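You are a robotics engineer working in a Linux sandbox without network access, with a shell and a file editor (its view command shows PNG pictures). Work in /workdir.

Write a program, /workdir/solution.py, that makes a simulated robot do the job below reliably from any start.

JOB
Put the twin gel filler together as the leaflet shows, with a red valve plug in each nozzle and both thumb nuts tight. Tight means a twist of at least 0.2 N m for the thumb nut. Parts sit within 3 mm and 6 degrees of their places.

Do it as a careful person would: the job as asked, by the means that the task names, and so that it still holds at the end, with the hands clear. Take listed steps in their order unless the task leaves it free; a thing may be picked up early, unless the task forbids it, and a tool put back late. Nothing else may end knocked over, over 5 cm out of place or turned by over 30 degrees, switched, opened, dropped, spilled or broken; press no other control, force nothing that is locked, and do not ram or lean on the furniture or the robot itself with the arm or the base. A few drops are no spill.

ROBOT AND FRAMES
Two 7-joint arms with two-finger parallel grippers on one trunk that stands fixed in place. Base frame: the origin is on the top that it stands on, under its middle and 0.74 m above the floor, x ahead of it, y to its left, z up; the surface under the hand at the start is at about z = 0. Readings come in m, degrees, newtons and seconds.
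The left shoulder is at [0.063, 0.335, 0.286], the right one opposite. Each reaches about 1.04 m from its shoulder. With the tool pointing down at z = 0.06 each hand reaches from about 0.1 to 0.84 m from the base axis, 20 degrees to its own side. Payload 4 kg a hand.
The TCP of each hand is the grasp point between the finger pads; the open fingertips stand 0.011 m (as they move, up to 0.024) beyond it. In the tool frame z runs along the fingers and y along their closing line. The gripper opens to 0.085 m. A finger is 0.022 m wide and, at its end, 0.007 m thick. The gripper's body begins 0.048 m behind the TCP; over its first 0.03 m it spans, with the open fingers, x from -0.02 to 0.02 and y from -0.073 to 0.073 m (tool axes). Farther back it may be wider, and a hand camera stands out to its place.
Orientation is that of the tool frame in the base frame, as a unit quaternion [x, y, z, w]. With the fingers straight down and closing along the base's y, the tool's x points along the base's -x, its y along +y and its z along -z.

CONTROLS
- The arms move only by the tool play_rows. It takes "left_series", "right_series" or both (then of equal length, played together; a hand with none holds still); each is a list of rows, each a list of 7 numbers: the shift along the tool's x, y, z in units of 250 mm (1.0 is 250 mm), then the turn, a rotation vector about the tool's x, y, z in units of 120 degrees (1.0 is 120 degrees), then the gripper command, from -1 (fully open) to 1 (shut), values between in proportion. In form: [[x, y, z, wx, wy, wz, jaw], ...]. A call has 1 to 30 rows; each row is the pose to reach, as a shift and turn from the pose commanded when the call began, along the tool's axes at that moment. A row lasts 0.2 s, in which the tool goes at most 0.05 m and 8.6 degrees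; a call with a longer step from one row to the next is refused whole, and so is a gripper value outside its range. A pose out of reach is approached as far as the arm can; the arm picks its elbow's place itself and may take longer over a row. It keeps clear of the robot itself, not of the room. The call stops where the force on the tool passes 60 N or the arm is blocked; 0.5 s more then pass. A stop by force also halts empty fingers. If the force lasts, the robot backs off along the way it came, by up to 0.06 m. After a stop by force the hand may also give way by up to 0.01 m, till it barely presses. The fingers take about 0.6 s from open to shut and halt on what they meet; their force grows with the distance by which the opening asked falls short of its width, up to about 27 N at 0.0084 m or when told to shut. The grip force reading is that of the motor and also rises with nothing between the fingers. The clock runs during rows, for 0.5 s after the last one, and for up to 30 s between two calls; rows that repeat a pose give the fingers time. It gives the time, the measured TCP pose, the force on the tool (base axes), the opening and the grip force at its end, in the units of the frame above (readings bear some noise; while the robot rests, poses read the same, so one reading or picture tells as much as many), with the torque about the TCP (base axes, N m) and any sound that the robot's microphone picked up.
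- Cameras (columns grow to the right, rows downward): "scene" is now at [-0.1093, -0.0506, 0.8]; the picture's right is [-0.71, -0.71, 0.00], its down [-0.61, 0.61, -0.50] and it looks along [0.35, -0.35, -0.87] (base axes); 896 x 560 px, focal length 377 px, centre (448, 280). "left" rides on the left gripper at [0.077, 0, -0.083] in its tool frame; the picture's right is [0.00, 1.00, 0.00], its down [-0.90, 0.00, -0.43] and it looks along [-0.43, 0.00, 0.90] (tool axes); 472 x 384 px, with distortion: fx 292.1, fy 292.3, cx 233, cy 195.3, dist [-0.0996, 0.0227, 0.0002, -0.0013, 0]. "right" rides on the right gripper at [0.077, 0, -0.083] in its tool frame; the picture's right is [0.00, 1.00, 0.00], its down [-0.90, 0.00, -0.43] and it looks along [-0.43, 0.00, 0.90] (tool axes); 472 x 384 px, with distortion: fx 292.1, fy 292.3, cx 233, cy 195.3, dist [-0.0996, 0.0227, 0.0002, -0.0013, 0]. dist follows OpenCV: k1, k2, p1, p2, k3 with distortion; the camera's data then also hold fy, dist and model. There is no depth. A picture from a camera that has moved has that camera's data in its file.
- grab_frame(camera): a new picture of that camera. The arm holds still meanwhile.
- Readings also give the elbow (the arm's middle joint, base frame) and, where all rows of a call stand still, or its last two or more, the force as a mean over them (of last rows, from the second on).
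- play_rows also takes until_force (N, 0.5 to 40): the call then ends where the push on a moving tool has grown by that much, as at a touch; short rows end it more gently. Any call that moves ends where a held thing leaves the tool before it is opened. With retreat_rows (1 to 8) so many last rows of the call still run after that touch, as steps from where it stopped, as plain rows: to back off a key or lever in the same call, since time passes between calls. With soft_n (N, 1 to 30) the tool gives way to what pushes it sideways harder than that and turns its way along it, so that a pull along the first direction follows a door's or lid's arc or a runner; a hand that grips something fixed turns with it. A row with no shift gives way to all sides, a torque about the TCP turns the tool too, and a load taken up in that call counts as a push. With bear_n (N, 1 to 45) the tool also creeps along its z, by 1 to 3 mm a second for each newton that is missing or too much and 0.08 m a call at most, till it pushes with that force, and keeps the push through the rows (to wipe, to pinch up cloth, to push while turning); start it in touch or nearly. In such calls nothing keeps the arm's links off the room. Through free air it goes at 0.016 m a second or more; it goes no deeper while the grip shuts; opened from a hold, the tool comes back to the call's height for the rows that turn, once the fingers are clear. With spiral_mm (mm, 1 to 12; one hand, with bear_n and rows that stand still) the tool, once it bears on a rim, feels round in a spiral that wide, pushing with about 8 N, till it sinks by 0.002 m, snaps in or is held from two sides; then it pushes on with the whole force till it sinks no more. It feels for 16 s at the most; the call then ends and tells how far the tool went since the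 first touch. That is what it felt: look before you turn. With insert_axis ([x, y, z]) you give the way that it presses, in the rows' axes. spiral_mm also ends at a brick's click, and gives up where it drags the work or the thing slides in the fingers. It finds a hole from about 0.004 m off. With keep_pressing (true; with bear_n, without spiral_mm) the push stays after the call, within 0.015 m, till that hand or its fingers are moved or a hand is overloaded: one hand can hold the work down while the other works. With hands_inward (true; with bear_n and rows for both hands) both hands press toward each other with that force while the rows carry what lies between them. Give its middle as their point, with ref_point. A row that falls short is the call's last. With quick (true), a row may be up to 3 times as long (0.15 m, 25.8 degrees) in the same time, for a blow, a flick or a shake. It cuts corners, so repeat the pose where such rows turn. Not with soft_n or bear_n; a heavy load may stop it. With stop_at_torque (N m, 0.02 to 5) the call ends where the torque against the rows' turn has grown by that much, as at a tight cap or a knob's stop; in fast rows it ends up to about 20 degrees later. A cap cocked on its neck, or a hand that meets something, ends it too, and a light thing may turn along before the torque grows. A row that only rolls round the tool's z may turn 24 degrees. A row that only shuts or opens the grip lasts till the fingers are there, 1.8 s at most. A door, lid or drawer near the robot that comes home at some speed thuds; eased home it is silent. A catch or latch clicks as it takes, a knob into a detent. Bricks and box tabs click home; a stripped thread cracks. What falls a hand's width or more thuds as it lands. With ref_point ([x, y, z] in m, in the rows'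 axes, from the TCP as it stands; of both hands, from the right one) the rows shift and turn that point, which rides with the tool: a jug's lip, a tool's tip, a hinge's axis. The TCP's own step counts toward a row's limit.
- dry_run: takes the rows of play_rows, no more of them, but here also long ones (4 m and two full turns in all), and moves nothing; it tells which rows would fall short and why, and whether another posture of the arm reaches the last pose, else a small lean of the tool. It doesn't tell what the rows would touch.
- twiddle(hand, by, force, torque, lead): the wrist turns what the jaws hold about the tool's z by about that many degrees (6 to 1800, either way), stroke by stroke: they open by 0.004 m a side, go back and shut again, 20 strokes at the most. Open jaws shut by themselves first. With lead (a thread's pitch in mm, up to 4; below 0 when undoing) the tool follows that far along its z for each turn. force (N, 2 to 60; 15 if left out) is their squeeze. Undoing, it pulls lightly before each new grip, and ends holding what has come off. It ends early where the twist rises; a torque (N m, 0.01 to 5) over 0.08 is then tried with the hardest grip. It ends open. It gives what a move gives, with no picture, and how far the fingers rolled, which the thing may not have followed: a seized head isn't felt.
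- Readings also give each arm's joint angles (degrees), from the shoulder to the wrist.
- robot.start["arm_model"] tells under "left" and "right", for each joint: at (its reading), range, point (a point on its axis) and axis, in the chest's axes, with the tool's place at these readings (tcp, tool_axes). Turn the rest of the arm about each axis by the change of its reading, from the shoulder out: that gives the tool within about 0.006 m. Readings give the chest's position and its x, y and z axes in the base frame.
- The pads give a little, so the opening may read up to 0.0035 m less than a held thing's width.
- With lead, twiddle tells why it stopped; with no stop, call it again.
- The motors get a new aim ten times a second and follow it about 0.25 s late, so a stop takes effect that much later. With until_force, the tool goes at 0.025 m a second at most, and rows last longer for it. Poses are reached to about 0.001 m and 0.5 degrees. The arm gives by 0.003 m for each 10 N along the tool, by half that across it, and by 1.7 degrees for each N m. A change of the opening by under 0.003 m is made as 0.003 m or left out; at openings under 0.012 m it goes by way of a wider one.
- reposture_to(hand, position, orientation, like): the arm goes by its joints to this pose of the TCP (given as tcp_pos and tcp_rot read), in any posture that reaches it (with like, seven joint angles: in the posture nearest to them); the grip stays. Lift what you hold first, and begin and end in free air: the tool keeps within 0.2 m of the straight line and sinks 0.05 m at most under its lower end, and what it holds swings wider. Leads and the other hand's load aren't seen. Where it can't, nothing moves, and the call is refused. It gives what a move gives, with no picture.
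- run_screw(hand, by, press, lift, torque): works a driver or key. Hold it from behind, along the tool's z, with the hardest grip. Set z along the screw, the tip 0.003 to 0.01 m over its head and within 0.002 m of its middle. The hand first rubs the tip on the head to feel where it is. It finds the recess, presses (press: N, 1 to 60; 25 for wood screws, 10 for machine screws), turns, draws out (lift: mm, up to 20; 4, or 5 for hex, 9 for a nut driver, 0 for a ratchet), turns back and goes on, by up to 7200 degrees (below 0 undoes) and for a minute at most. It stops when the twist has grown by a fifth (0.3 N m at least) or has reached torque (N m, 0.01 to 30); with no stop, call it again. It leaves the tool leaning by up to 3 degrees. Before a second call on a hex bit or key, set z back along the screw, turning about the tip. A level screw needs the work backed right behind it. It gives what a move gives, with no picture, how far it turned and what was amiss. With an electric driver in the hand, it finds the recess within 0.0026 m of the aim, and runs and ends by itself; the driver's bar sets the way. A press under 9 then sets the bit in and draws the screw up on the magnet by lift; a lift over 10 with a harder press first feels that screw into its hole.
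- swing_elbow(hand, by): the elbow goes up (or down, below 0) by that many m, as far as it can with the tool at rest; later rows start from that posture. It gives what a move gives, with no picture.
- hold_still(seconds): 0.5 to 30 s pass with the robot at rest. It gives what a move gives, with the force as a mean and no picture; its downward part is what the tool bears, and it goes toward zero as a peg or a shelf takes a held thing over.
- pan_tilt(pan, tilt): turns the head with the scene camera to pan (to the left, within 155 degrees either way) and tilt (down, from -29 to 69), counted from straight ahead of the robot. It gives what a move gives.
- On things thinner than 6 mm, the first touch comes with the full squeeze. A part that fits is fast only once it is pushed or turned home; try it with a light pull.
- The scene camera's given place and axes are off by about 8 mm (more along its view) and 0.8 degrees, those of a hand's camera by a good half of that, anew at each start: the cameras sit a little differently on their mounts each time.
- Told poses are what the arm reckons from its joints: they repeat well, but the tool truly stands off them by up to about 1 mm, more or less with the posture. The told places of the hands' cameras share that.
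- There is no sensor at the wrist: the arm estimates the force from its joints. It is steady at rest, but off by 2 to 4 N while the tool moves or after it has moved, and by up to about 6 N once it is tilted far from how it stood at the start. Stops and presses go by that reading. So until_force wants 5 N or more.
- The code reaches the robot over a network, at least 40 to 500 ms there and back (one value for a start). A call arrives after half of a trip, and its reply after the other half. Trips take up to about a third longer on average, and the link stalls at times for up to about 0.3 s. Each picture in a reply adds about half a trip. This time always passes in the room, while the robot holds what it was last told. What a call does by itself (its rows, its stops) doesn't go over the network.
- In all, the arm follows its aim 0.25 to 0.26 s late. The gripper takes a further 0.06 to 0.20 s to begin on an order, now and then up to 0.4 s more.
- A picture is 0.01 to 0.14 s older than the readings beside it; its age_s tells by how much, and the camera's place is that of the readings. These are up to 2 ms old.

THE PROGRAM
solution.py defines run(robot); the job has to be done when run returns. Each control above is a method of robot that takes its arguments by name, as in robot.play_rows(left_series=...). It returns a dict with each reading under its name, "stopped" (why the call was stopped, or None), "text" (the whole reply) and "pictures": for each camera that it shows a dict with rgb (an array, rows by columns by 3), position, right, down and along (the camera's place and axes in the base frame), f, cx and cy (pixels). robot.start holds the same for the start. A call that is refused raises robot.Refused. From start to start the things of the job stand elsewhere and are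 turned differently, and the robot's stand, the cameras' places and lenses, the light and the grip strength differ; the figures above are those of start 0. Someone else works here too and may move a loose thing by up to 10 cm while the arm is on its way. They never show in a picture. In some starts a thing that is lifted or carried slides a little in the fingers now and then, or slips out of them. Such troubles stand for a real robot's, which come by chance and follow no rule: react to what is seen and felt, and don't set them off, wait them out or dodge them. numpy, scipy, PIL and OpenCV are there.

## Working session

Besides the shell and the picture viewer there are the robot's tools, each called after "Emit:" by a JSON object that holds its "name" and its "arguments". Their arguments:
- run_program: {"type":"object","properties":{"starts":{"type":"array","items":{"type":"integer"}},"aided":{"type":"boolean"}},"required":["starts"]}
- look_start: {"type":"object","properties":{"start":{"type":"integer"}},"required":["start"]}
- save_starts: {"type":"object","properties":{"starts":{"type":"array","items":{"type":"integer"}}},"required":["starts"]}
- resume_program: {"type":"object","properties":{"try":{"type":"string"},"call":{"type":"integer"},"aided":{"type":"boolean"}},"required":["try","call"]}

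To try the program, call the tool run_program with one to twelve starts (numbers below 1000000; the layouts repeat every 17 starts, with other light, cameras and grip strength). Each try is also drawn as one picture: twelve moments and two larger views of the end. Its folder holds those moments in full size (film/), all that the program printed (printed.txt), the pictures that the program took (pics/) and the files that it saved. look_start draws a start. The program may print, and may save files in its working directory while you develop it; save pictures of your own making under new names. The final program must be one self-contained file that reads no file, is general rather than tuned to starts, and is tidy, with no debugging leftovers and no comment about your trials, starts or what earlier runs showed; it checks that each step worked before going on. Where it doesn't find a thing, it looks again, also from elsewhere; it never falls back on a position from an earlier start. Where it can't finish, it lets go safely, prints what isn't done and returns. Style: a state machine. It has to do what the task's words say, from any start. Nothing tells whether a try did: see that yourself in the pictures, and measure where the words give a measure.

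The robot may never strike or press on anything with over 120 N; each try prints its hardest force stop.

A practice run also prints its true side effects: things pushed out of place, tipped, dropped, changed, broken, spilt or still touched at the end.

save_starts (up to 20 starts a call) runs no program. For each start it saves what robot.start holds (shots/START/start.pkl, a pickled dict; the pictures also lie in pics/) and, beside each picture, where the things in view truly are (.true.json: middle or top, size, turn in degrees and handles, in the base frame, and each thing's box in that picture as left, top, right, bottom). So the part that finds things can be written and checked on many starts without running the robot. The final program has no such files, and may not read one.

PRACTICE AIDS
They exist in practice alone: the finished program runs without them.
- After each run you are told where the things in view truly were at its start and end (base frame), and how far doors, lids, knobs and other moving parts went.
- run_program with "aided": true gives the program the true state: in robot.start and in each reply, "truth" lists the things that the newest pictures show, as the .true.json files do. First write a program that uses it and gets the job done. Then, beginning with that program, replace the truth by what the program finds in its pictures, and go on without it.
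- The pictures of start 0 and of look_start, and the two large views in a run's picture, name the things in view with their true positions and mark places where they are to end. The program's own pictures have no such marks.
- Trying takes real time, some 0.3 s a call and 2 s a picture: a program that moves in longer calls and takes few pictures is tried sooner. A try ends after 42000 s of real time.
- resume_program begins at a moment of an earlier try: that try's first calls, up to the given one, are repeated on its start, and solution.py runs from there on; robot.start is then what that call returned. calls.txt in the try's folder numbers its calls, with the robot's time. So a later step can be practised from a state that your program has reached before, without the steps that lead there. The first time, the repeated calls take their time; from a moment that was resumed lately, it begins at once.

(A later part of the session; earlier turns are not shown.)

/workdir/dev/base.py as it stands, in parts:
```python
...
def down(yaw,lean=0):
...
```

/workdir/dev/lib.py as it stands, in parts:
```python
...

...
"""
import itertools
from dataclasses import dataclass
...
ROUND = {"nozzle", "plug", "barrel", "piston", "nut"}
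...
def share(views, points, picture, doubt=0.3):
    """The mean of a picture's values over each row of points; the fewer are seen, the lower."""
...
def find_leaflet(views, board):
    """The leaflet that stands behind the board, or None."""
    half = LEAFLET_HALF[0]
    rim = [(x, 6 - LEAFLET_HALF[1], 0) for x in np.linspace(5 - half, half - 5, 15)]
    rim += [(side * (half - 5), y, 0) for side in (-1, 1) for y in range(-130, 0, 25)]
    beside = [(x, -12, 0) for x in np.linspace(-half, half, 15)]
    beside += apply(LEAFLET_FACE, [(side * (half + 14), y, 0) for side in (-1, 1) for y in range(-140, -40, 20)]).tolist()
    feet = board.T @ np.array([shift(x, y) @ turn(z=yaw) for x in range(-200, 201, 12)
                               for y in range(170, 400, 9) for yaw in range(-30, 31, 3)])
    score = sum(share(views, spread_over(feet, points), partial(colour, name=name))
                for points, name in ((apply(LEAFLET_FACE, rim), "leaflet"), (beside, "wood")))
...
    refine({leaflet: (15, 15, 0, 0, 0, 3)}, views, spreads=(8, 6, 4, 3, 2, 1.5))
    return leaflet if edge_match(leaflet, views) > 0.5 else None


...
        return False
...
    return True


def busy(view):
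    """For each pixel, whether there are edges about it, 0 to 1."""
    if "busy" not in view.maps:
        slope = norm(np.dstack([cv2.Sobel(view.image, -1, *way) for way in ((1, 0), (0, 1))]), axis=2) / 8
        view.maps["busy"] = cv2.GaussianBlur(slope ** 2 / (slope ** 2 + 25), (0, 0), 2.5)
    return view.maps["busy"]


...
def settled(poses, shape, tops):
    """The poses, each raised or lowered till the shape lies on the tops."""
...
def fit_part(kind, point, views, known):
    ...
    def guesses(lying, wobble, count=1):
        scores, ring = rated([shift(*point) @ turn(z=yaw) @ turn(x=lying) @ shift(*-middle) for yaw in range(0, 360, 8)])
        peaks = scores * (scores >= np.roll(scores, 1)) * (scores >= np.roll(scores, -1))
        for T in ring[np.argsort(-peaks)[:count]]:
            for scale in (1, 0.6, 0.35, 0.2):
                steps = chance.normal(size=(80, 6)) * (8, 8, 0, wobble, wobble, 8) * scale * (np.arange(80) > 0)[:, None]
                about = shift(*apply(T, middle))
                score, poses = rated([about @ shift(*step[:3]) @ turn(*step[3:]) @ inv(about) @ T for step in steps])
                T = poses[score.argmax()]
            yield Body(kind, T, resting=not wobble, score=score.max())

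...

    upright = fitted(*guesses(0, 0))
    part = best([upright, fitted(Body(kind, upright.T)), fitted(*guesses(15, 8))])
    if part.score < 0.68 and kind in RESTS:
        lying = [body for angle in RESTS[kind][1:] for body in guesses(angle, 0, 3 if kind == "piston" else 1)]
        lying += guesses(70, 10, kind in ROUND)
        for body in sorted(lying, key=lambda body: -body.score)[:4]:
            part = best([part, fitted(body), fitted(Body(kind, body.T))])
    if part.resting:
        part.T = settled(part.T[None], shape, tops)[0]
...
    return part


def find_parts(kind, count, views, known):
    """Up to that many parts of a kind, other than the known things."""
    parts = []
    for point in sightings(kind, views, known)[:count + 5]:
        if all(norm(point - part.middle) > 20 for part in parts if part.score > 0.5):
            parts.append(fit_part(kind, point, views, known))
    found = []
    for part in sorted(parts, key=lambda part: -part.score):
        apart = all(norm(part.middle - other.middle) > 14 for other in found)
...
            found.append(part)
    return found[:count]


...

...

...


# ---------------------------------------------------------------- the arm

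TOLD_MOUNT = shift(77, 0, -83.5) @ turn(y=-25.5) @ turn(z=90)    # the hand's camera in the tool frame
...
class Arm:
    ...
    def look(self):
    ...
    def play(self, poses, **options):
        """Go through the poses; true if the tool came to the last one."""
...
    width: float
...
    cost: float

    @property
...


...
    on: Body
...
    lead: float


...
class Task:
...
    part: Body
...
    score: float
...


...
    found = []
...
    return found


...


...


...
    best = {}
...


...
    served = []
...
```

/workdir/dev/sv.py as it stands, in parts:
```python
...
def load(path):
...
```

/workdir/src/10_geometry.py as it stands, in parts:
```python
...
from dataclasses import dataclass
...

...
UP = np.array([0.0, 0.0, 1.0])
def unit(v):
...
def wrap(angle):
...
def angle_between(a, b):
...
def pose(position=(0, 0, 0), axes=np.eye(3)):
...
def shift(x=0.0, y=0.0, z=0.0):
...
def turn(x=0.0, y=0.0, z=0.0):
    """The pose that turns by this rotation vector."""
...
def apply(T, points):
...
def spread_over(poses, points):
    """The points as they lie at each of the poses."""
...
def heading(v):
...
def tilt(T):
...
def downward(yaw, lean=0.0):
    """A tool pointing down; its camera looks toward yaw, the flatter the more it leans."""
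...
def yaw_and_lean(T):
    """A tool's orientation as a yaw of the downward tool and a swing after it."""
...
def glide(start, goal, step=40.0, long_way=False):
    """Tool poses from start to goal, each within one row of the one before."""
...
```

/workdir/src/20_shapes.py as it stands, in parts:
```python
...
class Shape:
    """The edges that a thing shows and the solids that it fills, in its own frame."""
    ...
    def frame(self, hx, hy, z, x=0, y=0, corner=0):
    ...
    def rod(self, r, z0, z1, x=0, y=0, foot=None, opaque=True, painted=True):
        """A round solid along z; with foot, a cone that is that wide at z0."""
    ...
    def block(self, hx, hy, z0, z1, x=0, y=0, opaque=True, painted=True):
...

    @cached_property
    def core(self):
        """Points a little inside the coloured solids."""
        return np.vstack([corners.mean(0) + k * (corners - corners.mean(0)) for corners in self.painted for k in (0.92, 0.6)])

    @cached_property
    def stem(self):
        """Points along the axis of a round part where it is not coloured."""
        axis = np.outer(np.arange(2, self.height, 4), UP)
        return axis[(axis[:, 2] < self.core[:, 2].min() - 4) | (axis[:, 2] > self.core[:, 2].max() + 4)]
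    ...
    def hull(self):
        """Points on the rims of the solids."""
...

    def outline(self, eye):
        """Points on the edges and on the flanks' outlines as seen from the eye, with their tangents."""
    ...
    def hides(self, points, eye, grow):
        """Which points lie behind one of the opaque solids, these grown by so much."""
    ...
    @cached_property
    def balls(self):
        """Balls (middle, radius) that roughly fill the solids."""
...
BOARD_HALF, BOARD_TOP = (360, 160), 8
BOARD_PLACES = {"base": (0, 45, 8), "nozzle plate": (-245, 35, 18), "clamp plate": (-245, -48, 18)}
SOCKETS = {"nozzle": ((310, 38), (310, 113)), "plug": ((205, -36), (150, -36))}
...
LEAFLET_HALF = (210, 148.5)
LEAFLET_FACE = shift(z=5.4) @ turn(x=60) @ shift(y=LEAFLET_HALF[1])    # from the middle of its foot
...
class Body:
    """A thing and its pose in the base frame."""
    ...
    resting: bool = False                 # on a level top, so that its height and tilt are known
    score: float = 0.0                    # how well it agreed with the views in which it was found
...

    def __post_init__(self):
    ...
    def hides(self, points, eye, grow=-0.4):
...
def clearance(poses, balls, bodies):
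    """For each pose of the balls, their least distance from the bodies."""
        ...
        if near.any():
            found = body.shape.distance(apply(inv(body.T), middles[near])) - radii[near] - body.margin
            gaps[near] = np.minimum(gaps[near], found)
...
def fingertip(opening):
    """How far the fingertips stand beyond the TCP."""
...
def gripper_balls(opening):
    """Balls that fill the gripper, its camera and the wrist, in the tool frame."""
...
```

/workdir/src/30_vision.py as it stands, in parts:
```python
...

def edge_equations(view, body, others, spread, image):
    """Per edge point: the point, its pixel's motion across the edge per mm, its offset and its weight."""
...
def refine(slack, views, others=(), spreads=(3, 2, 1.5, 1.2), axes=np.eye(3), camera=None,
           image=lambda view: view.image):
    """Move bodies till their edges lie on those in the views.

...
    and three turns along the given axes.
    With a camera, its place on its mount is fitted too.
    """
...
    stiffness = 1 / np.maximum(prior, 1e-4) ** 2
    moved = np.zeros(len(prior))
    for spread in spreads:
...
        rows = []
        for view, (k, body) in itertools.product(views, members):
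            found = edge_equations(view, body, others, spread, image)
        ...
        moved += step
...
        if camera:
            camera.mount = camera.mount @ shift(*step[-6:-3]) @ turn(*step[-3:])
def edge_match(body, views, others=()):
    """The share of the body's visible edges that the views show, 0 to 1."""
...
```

```bash
cd /workdir; python3 - <<'EOF'
def sub(f,a,b):
    s=open(f).read(); assert a in s,(f,a); open(f,'w').write(s.replace(a,b,1))
open('src/00_head.py','w').write('''"""Puts the twin gel filler together as its leaflet shows.

The arm nearer to the work surveys the board with its hand camera and finds each part by fitting a
model to the pictures. It takes the parts in the leaflet's order, stands up those that lie askew,
lines each one up by sight and feels it into its place. The state machine is the class Job.
Lengths are in mm, angles in degrees, forces in N; a pose is a 4 x 4 matrix in the base frame.
"""
''')
sub('src/10_geometry.py','from functools import cached_property, partial','from functools import cache, cached_property, partial')
f='src/20_shapes.py'
sub(f,'''in which it was found
''','''in which it was found
    margin: float = 0.0                   # how far to keep off it, for what is unsure in its pose
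''')
sub(f,"apply(inv(body.T), middles[near])) - radii[near]","apply(inv(body.T), middles[near])) - radii[near] - body.margin")
sub(f,'''    def outline(self, eye):''','''    @cached_property
    def height(self):
        return self.hull[:, 2].max()

    def outline(self, eye):''')
sub(f,"np.arange(2, self.hull[:, 2].max(), 4)","np.arange(2, self.height, 4)")
sub(f,'''    def balls(self):''','''    @cached_property
    def balls(self):''')
f='src/30_vision.py'
sub(f,'''    slack maps each body to how far it may be off, as three shifts and three turns along the given axes.
''','''    slack maps each body, or tuple of bodies that move as one, to how far it may be off, as three shifts
    and three turns along the given axes.
''')
sub(f,'''    bodies = list(slack)
    prior = np.concatenate([slack[body] for body in bodies] + ([(8, 8, 8, 1, 1, 1)] if camera else []))
''','''    groups = [key if isinstance(key, tuple) else (key,) for key in slack]
    members = [(k, body) for k, group in enumerate(groups) for body in group]
    others = [*others, *itertools.chain(*groups)]
    prior = np.concatenate([*slack.values()] + ([(8, 8, 8, 1, 1, 1)] if camera else []))
''')
sub(f,"frames = [pose(body.middle, axes) for body in bodies]","frames = [pose(group[0].middle, axes) for group in groups]")
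sub(f,"itertools.product(views, enumerate(bodies)):","itertools.product(views, members):")
sub(f,"edge_equations(view, body, [*bodies, *others], spread, image)","edge_equations(view, body, others, spread, image)")
sub(f,'''        for body, frame, twist in zip(bodies, frames, step.reshape(-1, 6)):
            body.T = frame @ shift(*twist[:3]) @ turn(*twist[3:]) @ inv(frame) @ body.T
''','''        for k, body in members:
            twist = step[6 * k:6 * k + 6]
            body.T = frames[k] @ shift(*twist[:3]) @ turn(*twist[3:]) @ inv(frames[k]) @ body.T
''')
f='src/40_finding.py'
sub(f,"part.shape.balls()","part.shape.balls")
sub(f,"if part.score > 0.3 and apart and clearance(part.T, part.shape.balls, [*known, *found])[0] > -5:","if part.score > 0.26 and apart and clearance(part.T, part.shape.balls, [*known, *found])[0] > -8:")
sub(f,"yield Body(kind, T, resting=not wobble, score=score.max())","yield Body(kind, T, resting=not wobble, score=score.max())")
sub(f,'''    if part.resting:
        part.T = settled(part.T[None], shape, tops)[0]
''','''    if part.resting:
        part.T = settled(part.T[None], shape, tops)[0]
    part.margin = 2.5
''')
sub(f,'leaflet = Body("leaflet", feet[score.argmax()] @ LEAFLET_FACE)','leaflet = Body("leaflet", feet[score.argmax()] @ LEAFLET_FACE, margin=3)')
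sub(f,'''def busy(view):''','''def find_filler(views, filler, others):
    """Move the base and what it carries to where the views show them; true if they do."""
    base = filler[0]
    rim, beside = (Shape().frame(100 + out, 55 + out, z).points[::4] for out, z in ((-6, 12), (12, 0)))
    steps = range(-120, 121, 8)
    poses = base.T @ np.array([shift(x, y) @ turn(z=yaw) for x in steps for y in steps for yaw in range(-30, 31, 6)])
    score = sum(sign * share(views, spread_over(poses, points), partial(colour, name=name))
                for sign, points, name in ((1, rim, "base"), (-1, beside, "base"), (0.5, beside, "board")))
    move = poses[score.argmax()] @ inv(base.T)
    copies = tuple(Body(body.kind, move @ body.T) for body in filler)
    refine({copies: (10, 10, 0, 0, 0, 5)}, views, others, spreads=(8, 6, 4, 3, 2, 1.5, 1.2))
    if edge_match(copies[0], views, [*copies, *others]) < 0.45:
        return False
    for body, copy in zip(filler, copies):
        body.T = copy.T
    return True


def busy(view):''')
s=open(f).read()
s+='''def fit_held(part, view, others):
    """A part in the fingers as the view shows it: it may have slid or swung between the pads."""
    tool = view.fingers.T
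    pads = tool @ shift(z=15)

    def fitted(x, z, swung):
        body = Body(part.kind, pads @ shift(x, 0, z) @ turn(y=swung) @ inv(pads) @ part.T)
        refine({body: (2, 0.7, 1, 1, 3, 0.7)}, [view], others, axes=tool[:3, :3])
        body.score = edge_match(body, [view], others)
        return body.score - 0.012 * np.hypot(x, z) - 0.005 * abs(swung), body

    starts = itertools.product((0, -4, 4), (0, -4, 4, 8), (0, -8, 8, -16, 16, -25, 25))
    return max(itertools.starmap(fitted, starts), key=lambda fit: fit[0])[1]


'''
open(f,'w').write(s)
EOF
cat > src/60_planner.py <<'EOF'
# ---------------------------------------------------------------- ways

TABLE = Body("table", np.eye(4), Shape().block(2000, 2000, -100, 0))


class Planner:
    """Finds poses and ways for one arm among the things that are known to stand about."""

    def __init__(self, arm):
        self.arm = arm
        self.fixed = [TABLE, Body("column", shift(*arm.shoulder[:2]), Shape().rod(62, 0, 350))]
        self.filler = []                  # the base, and the parts on it in the order of fitting
        self.loose = []
        self.load = None                  # the held part, with its pose in the tool frame

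    @property
    def things(self):
        return self.fixed + self.filler + self.loose

    def room(self, poses, opening=None, ignore=()):
        """The least clearance at each pose; of the empty gripper if an opening is given."""
        balls = gripper_balls(self.arm.opening if opening is None else opening)
        if self.load and opening is None:
            carried = self.load.shape.balls
            balls = np.vstack([balls, np.column_stack([apply(self.load.T, carried[:, :3]), carried[:, 3]])])
        return clearance(poses, balls, [thing for thing in self.things if thing not in ignore])

    def rate(self, ways, opening, least, ignore=()):
        """How good each way (a row of tool poses) is; minus infinity where it is blocked or out of reach."""
        lean = angle_between(ways[:, 0, :3, 2], -UP)
        ease = self.arm.ease(ways).reshape(len(ways), -1).min(1)
        score = np.where((lean < 62) & (ease > 2), np.minimum(ease, 14) - 0.1 * lean, -np.inf)
        for poses in ways.transpose(1, 0, 2, 3):
            free = np.isfinite(score)
            if free.any():
                room = self.room(poses[free], opening, ignore)
                score[free] += np.where(room > least, 0.6 * np.minimum(room, 12) + np.minimum(room, 4), -np.inf)
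        return score

    def _corners(self, start, goal):
        """Lists of corner poses that may lead to the goal, the plainest first."""
        def at_height(T, z):
            return shift(z=max(z - T[2, 3], 0)) @ T

        heights = np.arange(min(start[2, 3], goal[2, 3]) + 30, 420, 30)
        yield [goal]
        for z in heights:
            yield [at_height(start, z), at_height(goal, z), goal]
        azimuths = [heading(T[:3, 3] - self.arm.shoulder) for T in (start, goal)]
        middle = azimuths[0] + wrap(azimuths[1] - azimuths[0]) / 2
        for z, reach, aside in itertools.product((260, 340), (400, 300, 500), (0, 25, -25)):
            hub = (shift(*self.arm.shoulder[:2], z) @ turn(z=middle + aside) @ shift(reach)) @ downward(180)
            for lift, drop in itertools.product((0, z - 100, z), repeat=2):
                yield [at_height(start, lift), hub, at_height(goal, drop), goal]

    def route(self, goal, margin):
        """Poses that lead to the goal within the joints' limits and, away from the ends, that far from everything."""
        ends = np.array([self.arm.T, goal])
        least_ease = min(1, self.arm.ease(ends).min() - 0.2)
        end_room = self.room(ends)
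        for corners in self._corners(*ends):
            for long_way in (False, True) if len(corners) < 4 else (False,):
                poses, fine = [], []
                for k, (a, b) in enumerate(zip([ends[0], *corners], corners)):
                    last = k == len(corners) - 1
                    if last or not np.allclose(a, b):
                        round_about = long_way and k == len(corners) // 2
                        poses += glide(a, b, 40, round_about) + [b] * (not last)
                        fine += glide(a, b, 12, round_about)
                fine = np.array(fine)
                if self.arm.ease(fine).min() >= least_ease:
                    away = norm(fine[:, None, :2, 3] - ends[:, :2, 3], axis=2)
                    if (self.room(fine) > np.minimum((end_room + 0.2 * away).min(1) - 1, margin)).all():
                        return poses
        return None

    def travel(self, goal):
        """Go to the pose by a free way; true if the tool came there."""
        for _ in range(3):
            poses = self.route(goal, 22) or self.route(goal, 8)
            if not poses:
                return False
            arrived = self.arm.play(poses)
            self.arm.T = self.arm.reading
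            if arrived or self.arm.reply["stopped"]:
                return arrived
        return False

    def viewpoints(self, target, distance, yaw):
        """Free poses from which the hand's camera sees the target, those that look toward yaw first."""
        choices = sorted(itertools.product(range(-165, 181, 15), (-15, 0, 15, 30, 45), (1, 1.25, 1.6)),
                         key=lambda c: abs(c[0]) + 2 * abs(c[1]) + 150 * c[2])
        for aside, lean, stretch in choices:
            axes = downward(yaw + aside, lean)
            T = shift(*(target - apply(axes @ TOLD_MOUNT, (0, 0, stretch * distance)))) @ axes
            if self.arm.ease(T)[0] > 3 and self.room(T)[0] > 22:
                eye = (T @ TOLD_MOUNT)[:3, 3]
                blind = np.array([target + unit(eye - target) * 45])
                if not any(thing.hides(blind, eye)[0] for thing in self.things):
                    yield T

    def look_at(self, sights, distance):
        """A view for each target and yaw to which a way leads."""
        views = []
        for target, yaw in sights:
            if any(map(self.travel, itertools.islice(self.viewpoints(target, distance, yaw), 4))):
                views.append(self.arm.look())
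        return views

    def look_round(self, target, distance):
        """Views of the target from three sides."""
        inward = heading(self.arm.shoulder - target)
        side = np.copysign(85, wrap(yaw_and_lean(self.arm.T)[0] - inward))
        return self.look_at([(target, inward + k * side) for k in (1, 0, -1)], distance)


EOF
cat > src/65_grasps.py <<'EOF'
# ---------------------------------------------------------------- grasps

HOLDS = {         # where the pads can take a part, the best first: its width, the point, how far the tips pass it
    "pan": [(2.5, (0, y, 12), 6) for y in (-27.75, 27.75)],
    "nozzle plate": [(50, (0, 0, 4), 4), (50, (0, 0, 4), 2)],
    "nozzle": [(42, (0, 0, 31), 3.5)],
    "plug": [(16, (0, 0, 16), 2.5), (7.5, (0, 0, 4), 3)],
    "barrel": [(40, (0, 0, 44), 10), (40, (0, 0, 32), 6)],
    "piston": [(8, (0, 0, 62), 10), (8, (0, 0, 40), 5)],
    "clamp plate": [(50, (0, 0, 4), 3), (50, (0, 0, 4), 2)],
    "nut": [(25.5, (0, 0, 8), 4), (25.5, (0, 0, 7), 2)],
    "bar": [(22, (0, 0, 8), 5), (22, (0, 0, 8), 3)],
}
REVERSIBLE = {"nozzle plate", "barrel", "clamp plate", "nut", "bar"}
HOVER = 70        # how far back from a grasp the hand stops to look


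@dataclass
class Grasp:
    T: np.ndarray                         # the tool's pose in the part's frame
    width: float
    lean: float                           # between the tool's axis and the part's
    cost: float

    @property
    def loose(self):
        """The opening that lets the part go."""
        return max(self.width + 8, 14)


@dataclass
class Place:
    """Where a part is to go: poses that will do, in the frame of what carries it, and the straight way down."""
    on: Body
    poses: np.ndarray
    lead: float


@dataclass
class Task:
    """How a part is to be taken, and where to."""
    part: Body
    T: np.ndarray                         # of the part's poses that look alike, the one to which the grasp refers
    grasp: Grasp
    opening: float
    score: float
    place: Place = None


@cache
def grasps(kind):
    """The grasps in which only the pads touch the part."""
    found = []
    for rank, (width, point, depth) in enumerate(HOLDS[kind]):
        for lean in range(-175, 181, 5) if kind in ROUND else range(-30, 31, 10):
            for aside in (0, -4, 4, -7, 7) if kind in ROUND and abs(lean) > 20 else (0,):
                T = shift(*point) @ downward(0, lean) @ shift(aside, 0, depth - fingertip(width))
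                if clearance(T, gripper_balls(width + 3), [Body(kind, np.eye(4))])[0] > 0.7:
                    found.append(Grasp(T, width, abs(lean), 4 * rank + 0.25 * abs(lean) + 0.4 * abs(aside)))
    return found


def spins(kind, T):
    """The poses about its own axis in which a part looks the same."""
    return T @ np.array([turn(z=yaw) for yaw in range(0, 360, 15 if kind in ROUND else 180)])


def alike(part):
    """All poses in which the part looks the same."""
    T = part.T @ turn(z=heading(part.T[2])) if part.kind in ROUND else part.T
    flipped = [T @ shift(z=part.shape.height) @ turn(y=180)] if part.kind in REVERSIBLE else []
    return np.concatenate([spins(part.kind, each) for each in (T, *flipped)])


def ways_to_take(plan, part, choice):
    """For each of the grasps that can be used on the part where it lies, the best way to use it."""
    poses = alike(part)
    tools = (poses[None] @ np.array([grasp.T for grasp in choice])[:, None]).reshape(-1, 4, 4)
    ways = np.stack([tools @ shift(z=-back) for back in (0, 22, 45, HOVER)] + [shift(z=40) @ tools], 1)
    widths = np.repeat([grasp.width for grasp in choice], len(poses))
    level = (np.abs(tools[:, 2, 1]) < 0.55) & (tools[:, 2, 2] < -0.45)
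    best = {}
    for width, (spare, cost) in itertools.product(np.unique(widths), ((16, 0), (9, 6))):
        index = np.flatnonzero(level & (widths == width))
        if len(index):
            score = plan.rate(ways[index], width + spare, 1.3) - cost
            index, score = index[np.isfinite(score)], score[np.isfinite(score)]
            shut = plan.room(tools[index], width, [part]) > 1.3
            for k, value in zip(index[shut], score[shut]):
                which, variant = divmod(k, len(poses))
                task = Task(part, poses[variant], choice[which], width + spare, value - choice[which].cost)
                best[which] = max(best.get(which, task), task, key=lambda task: task.score)
    return sorted(best.values(), key=lambda task: -task.score)


def rate_place(plan, place, tool, opening, part=None):
    """How good each of the place's poses is for a part that is held with the tool at that pose in its frame."""
    tools = place.on.T @ place.poses @ tool
    ways = [shift(z=up) @ tools for up in (0, place.lead / 2 + 3, place.lead + 25)] + [tools @ shift(z=-45)]
    return plan.rate(np.stack(ways, 1), opening, 0.3, [part])


def best_task(plan, tasks, place):
    """Of the ways to take a part, the best that also serves to put it in the place, or None."""
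    served = []
    for task in tasks:
        score = rate_place(plan, place, task.grasp.T, task.grasp.loose, task.part).max()
        if np.isfinite(score):
            served.append(Task(task.part, task.T, task.grasp, task.opening, task.score + score, place))
    return max(served, key=lambda task: task.score, default=None)


def free_spots(plan, board, near, part=None):
    """A few points of the board's top, in its frame, with room about them and easy to reach."""
    spots = np.array([(x, y, BOARD_TOP) for x in range(-300, 321, 20) for y in range(-100, 121, 20)], float)
    poses = board.T @ np.array([shift(*spot) for spot in spots])
    standing = Body("board", board.T, Shape())
    standing.shape.solids, standing.shape.middle, standing.shape.radius = board.shape.solids[1:], board.shape.middle, 400
    others = [thing for thing in plan.things if thing not in (TABLE, board, part)]
    room = clearance(poses, np.array([(0, 0, 15, 45), (0, 0, 70, 45)]), [standing, *others])
    reach = norm(poses[:, :2, 3] - plan.arm.shoulder[:2], axis=1)
    score = np.minimum(room, 25) - 0.2 * np.maximum(np.abs(reach - 470) - 90, 0) - 0.02 * norm(poses[:, :3, 3] - near, axis=1)
    chosen = []
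    for spot in spots[np.argsort(-score)]:
        if len(chosen) < 4 and all(norm(spot - other) > 50 for other in chosen):
            chosen.append(spot)
    return chosen


def rests(plan, board, part):
    """Places on the board where the part can wait for a better grasp: upright, else at least on its side."""
    kind, shape = part.kind, part.shape
    spots = free_spots(plan, board, part.middle, part)
    if kind in SOCKETS:
        others = [other for other in plan.loose if other is not part]
        empty = [T for T in (shift(x, y, BOARD_TOP + 2) for x, y in SOCKETS[kind])
                 if clearance(board.T @ T, shape.balls, others)[0] > 3 and norm((board.T @ T - part.T)[:3, 3]) > 5]
        if empty:
            yield Place(board, np.concatenate([spins(kind, T) for T in empty]), SOCKET_DEPTH[kind])
    else:
        yield Place(board, np.array([shift(*spot) @ turn(z=yaw) for spot in spots for yaw in range(0, 360, 15)]), 2)
    if kind in ROUND and tilt(part.T) > 50:
        lying = [turn(z=yaw) @ turn(y=side * 90) @ shift(*-shape.middle) for yaw in range(0, 360, 30) for side in (-1, 1)]
        lift = shift(z=shape.hull[:, 0].max() + 1)
        yield Place(board, np.array([lift @ shift(*spot) @ T for spot in spots for T in lying]), 2)


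EOF
python3 - <<'EOF'
f='/workdir/src/20_shapes.py'; s=open(f).read()
s=s.replace('''LEAFLET_HALF = ''','''SOCKET_DEPTH = {"nozzle": 26, "plug": 12}
LEAFLET_HALF = ''',1); open(f,'w').write(s)
EOF
python3 build.py && cd dev && python3 -c "
from lib import *
import time
for k in HOLDS:
    t=time.time(); g=grasps(k); print(k,len(g),round(time.time()-t,2),sorted({(x.width,x.lean) for x in g if x.lean%30==0}))"
```

```text
pan 6 0.0 [(2.5, 0)]
nozzle plate 14 0.0 [(50, 0), (50, 30)]
nozzle 324 0.07 [(42, 0), (42, 30), (42, 60), (42, 90), (42, 120), (42, 150), (42, 180)]
plug 453 0.12 [(7.5, 60), (7.5, 90), (7.5, 120), (7.5, 150), (7.5, 180), (16, 0), (16, 30), (16, 60), (16, 90), (16, 120), (16, 150), (16, 180)]
barrel 648 0.11 [(40, 0), (40, 30), (40, 60), (40, 90), (40, 120), (40, 150), (40, 180)]
piston 472 0.12 [(8, 0), (8, 30), (8, 60), (8, 90), (8, 120), (8, 150)]
clamp plate 14 0.0 [(50, 0), (50, 30)]
nut 648 0.11 [(25.5, 0), (25.5, 30), (25.5, 60), (25.5, 90), (25.5, 120), (25.5, 150), (25.5, 180)]
bar 14 0.0 [(22, 0), (22, 30)]
```

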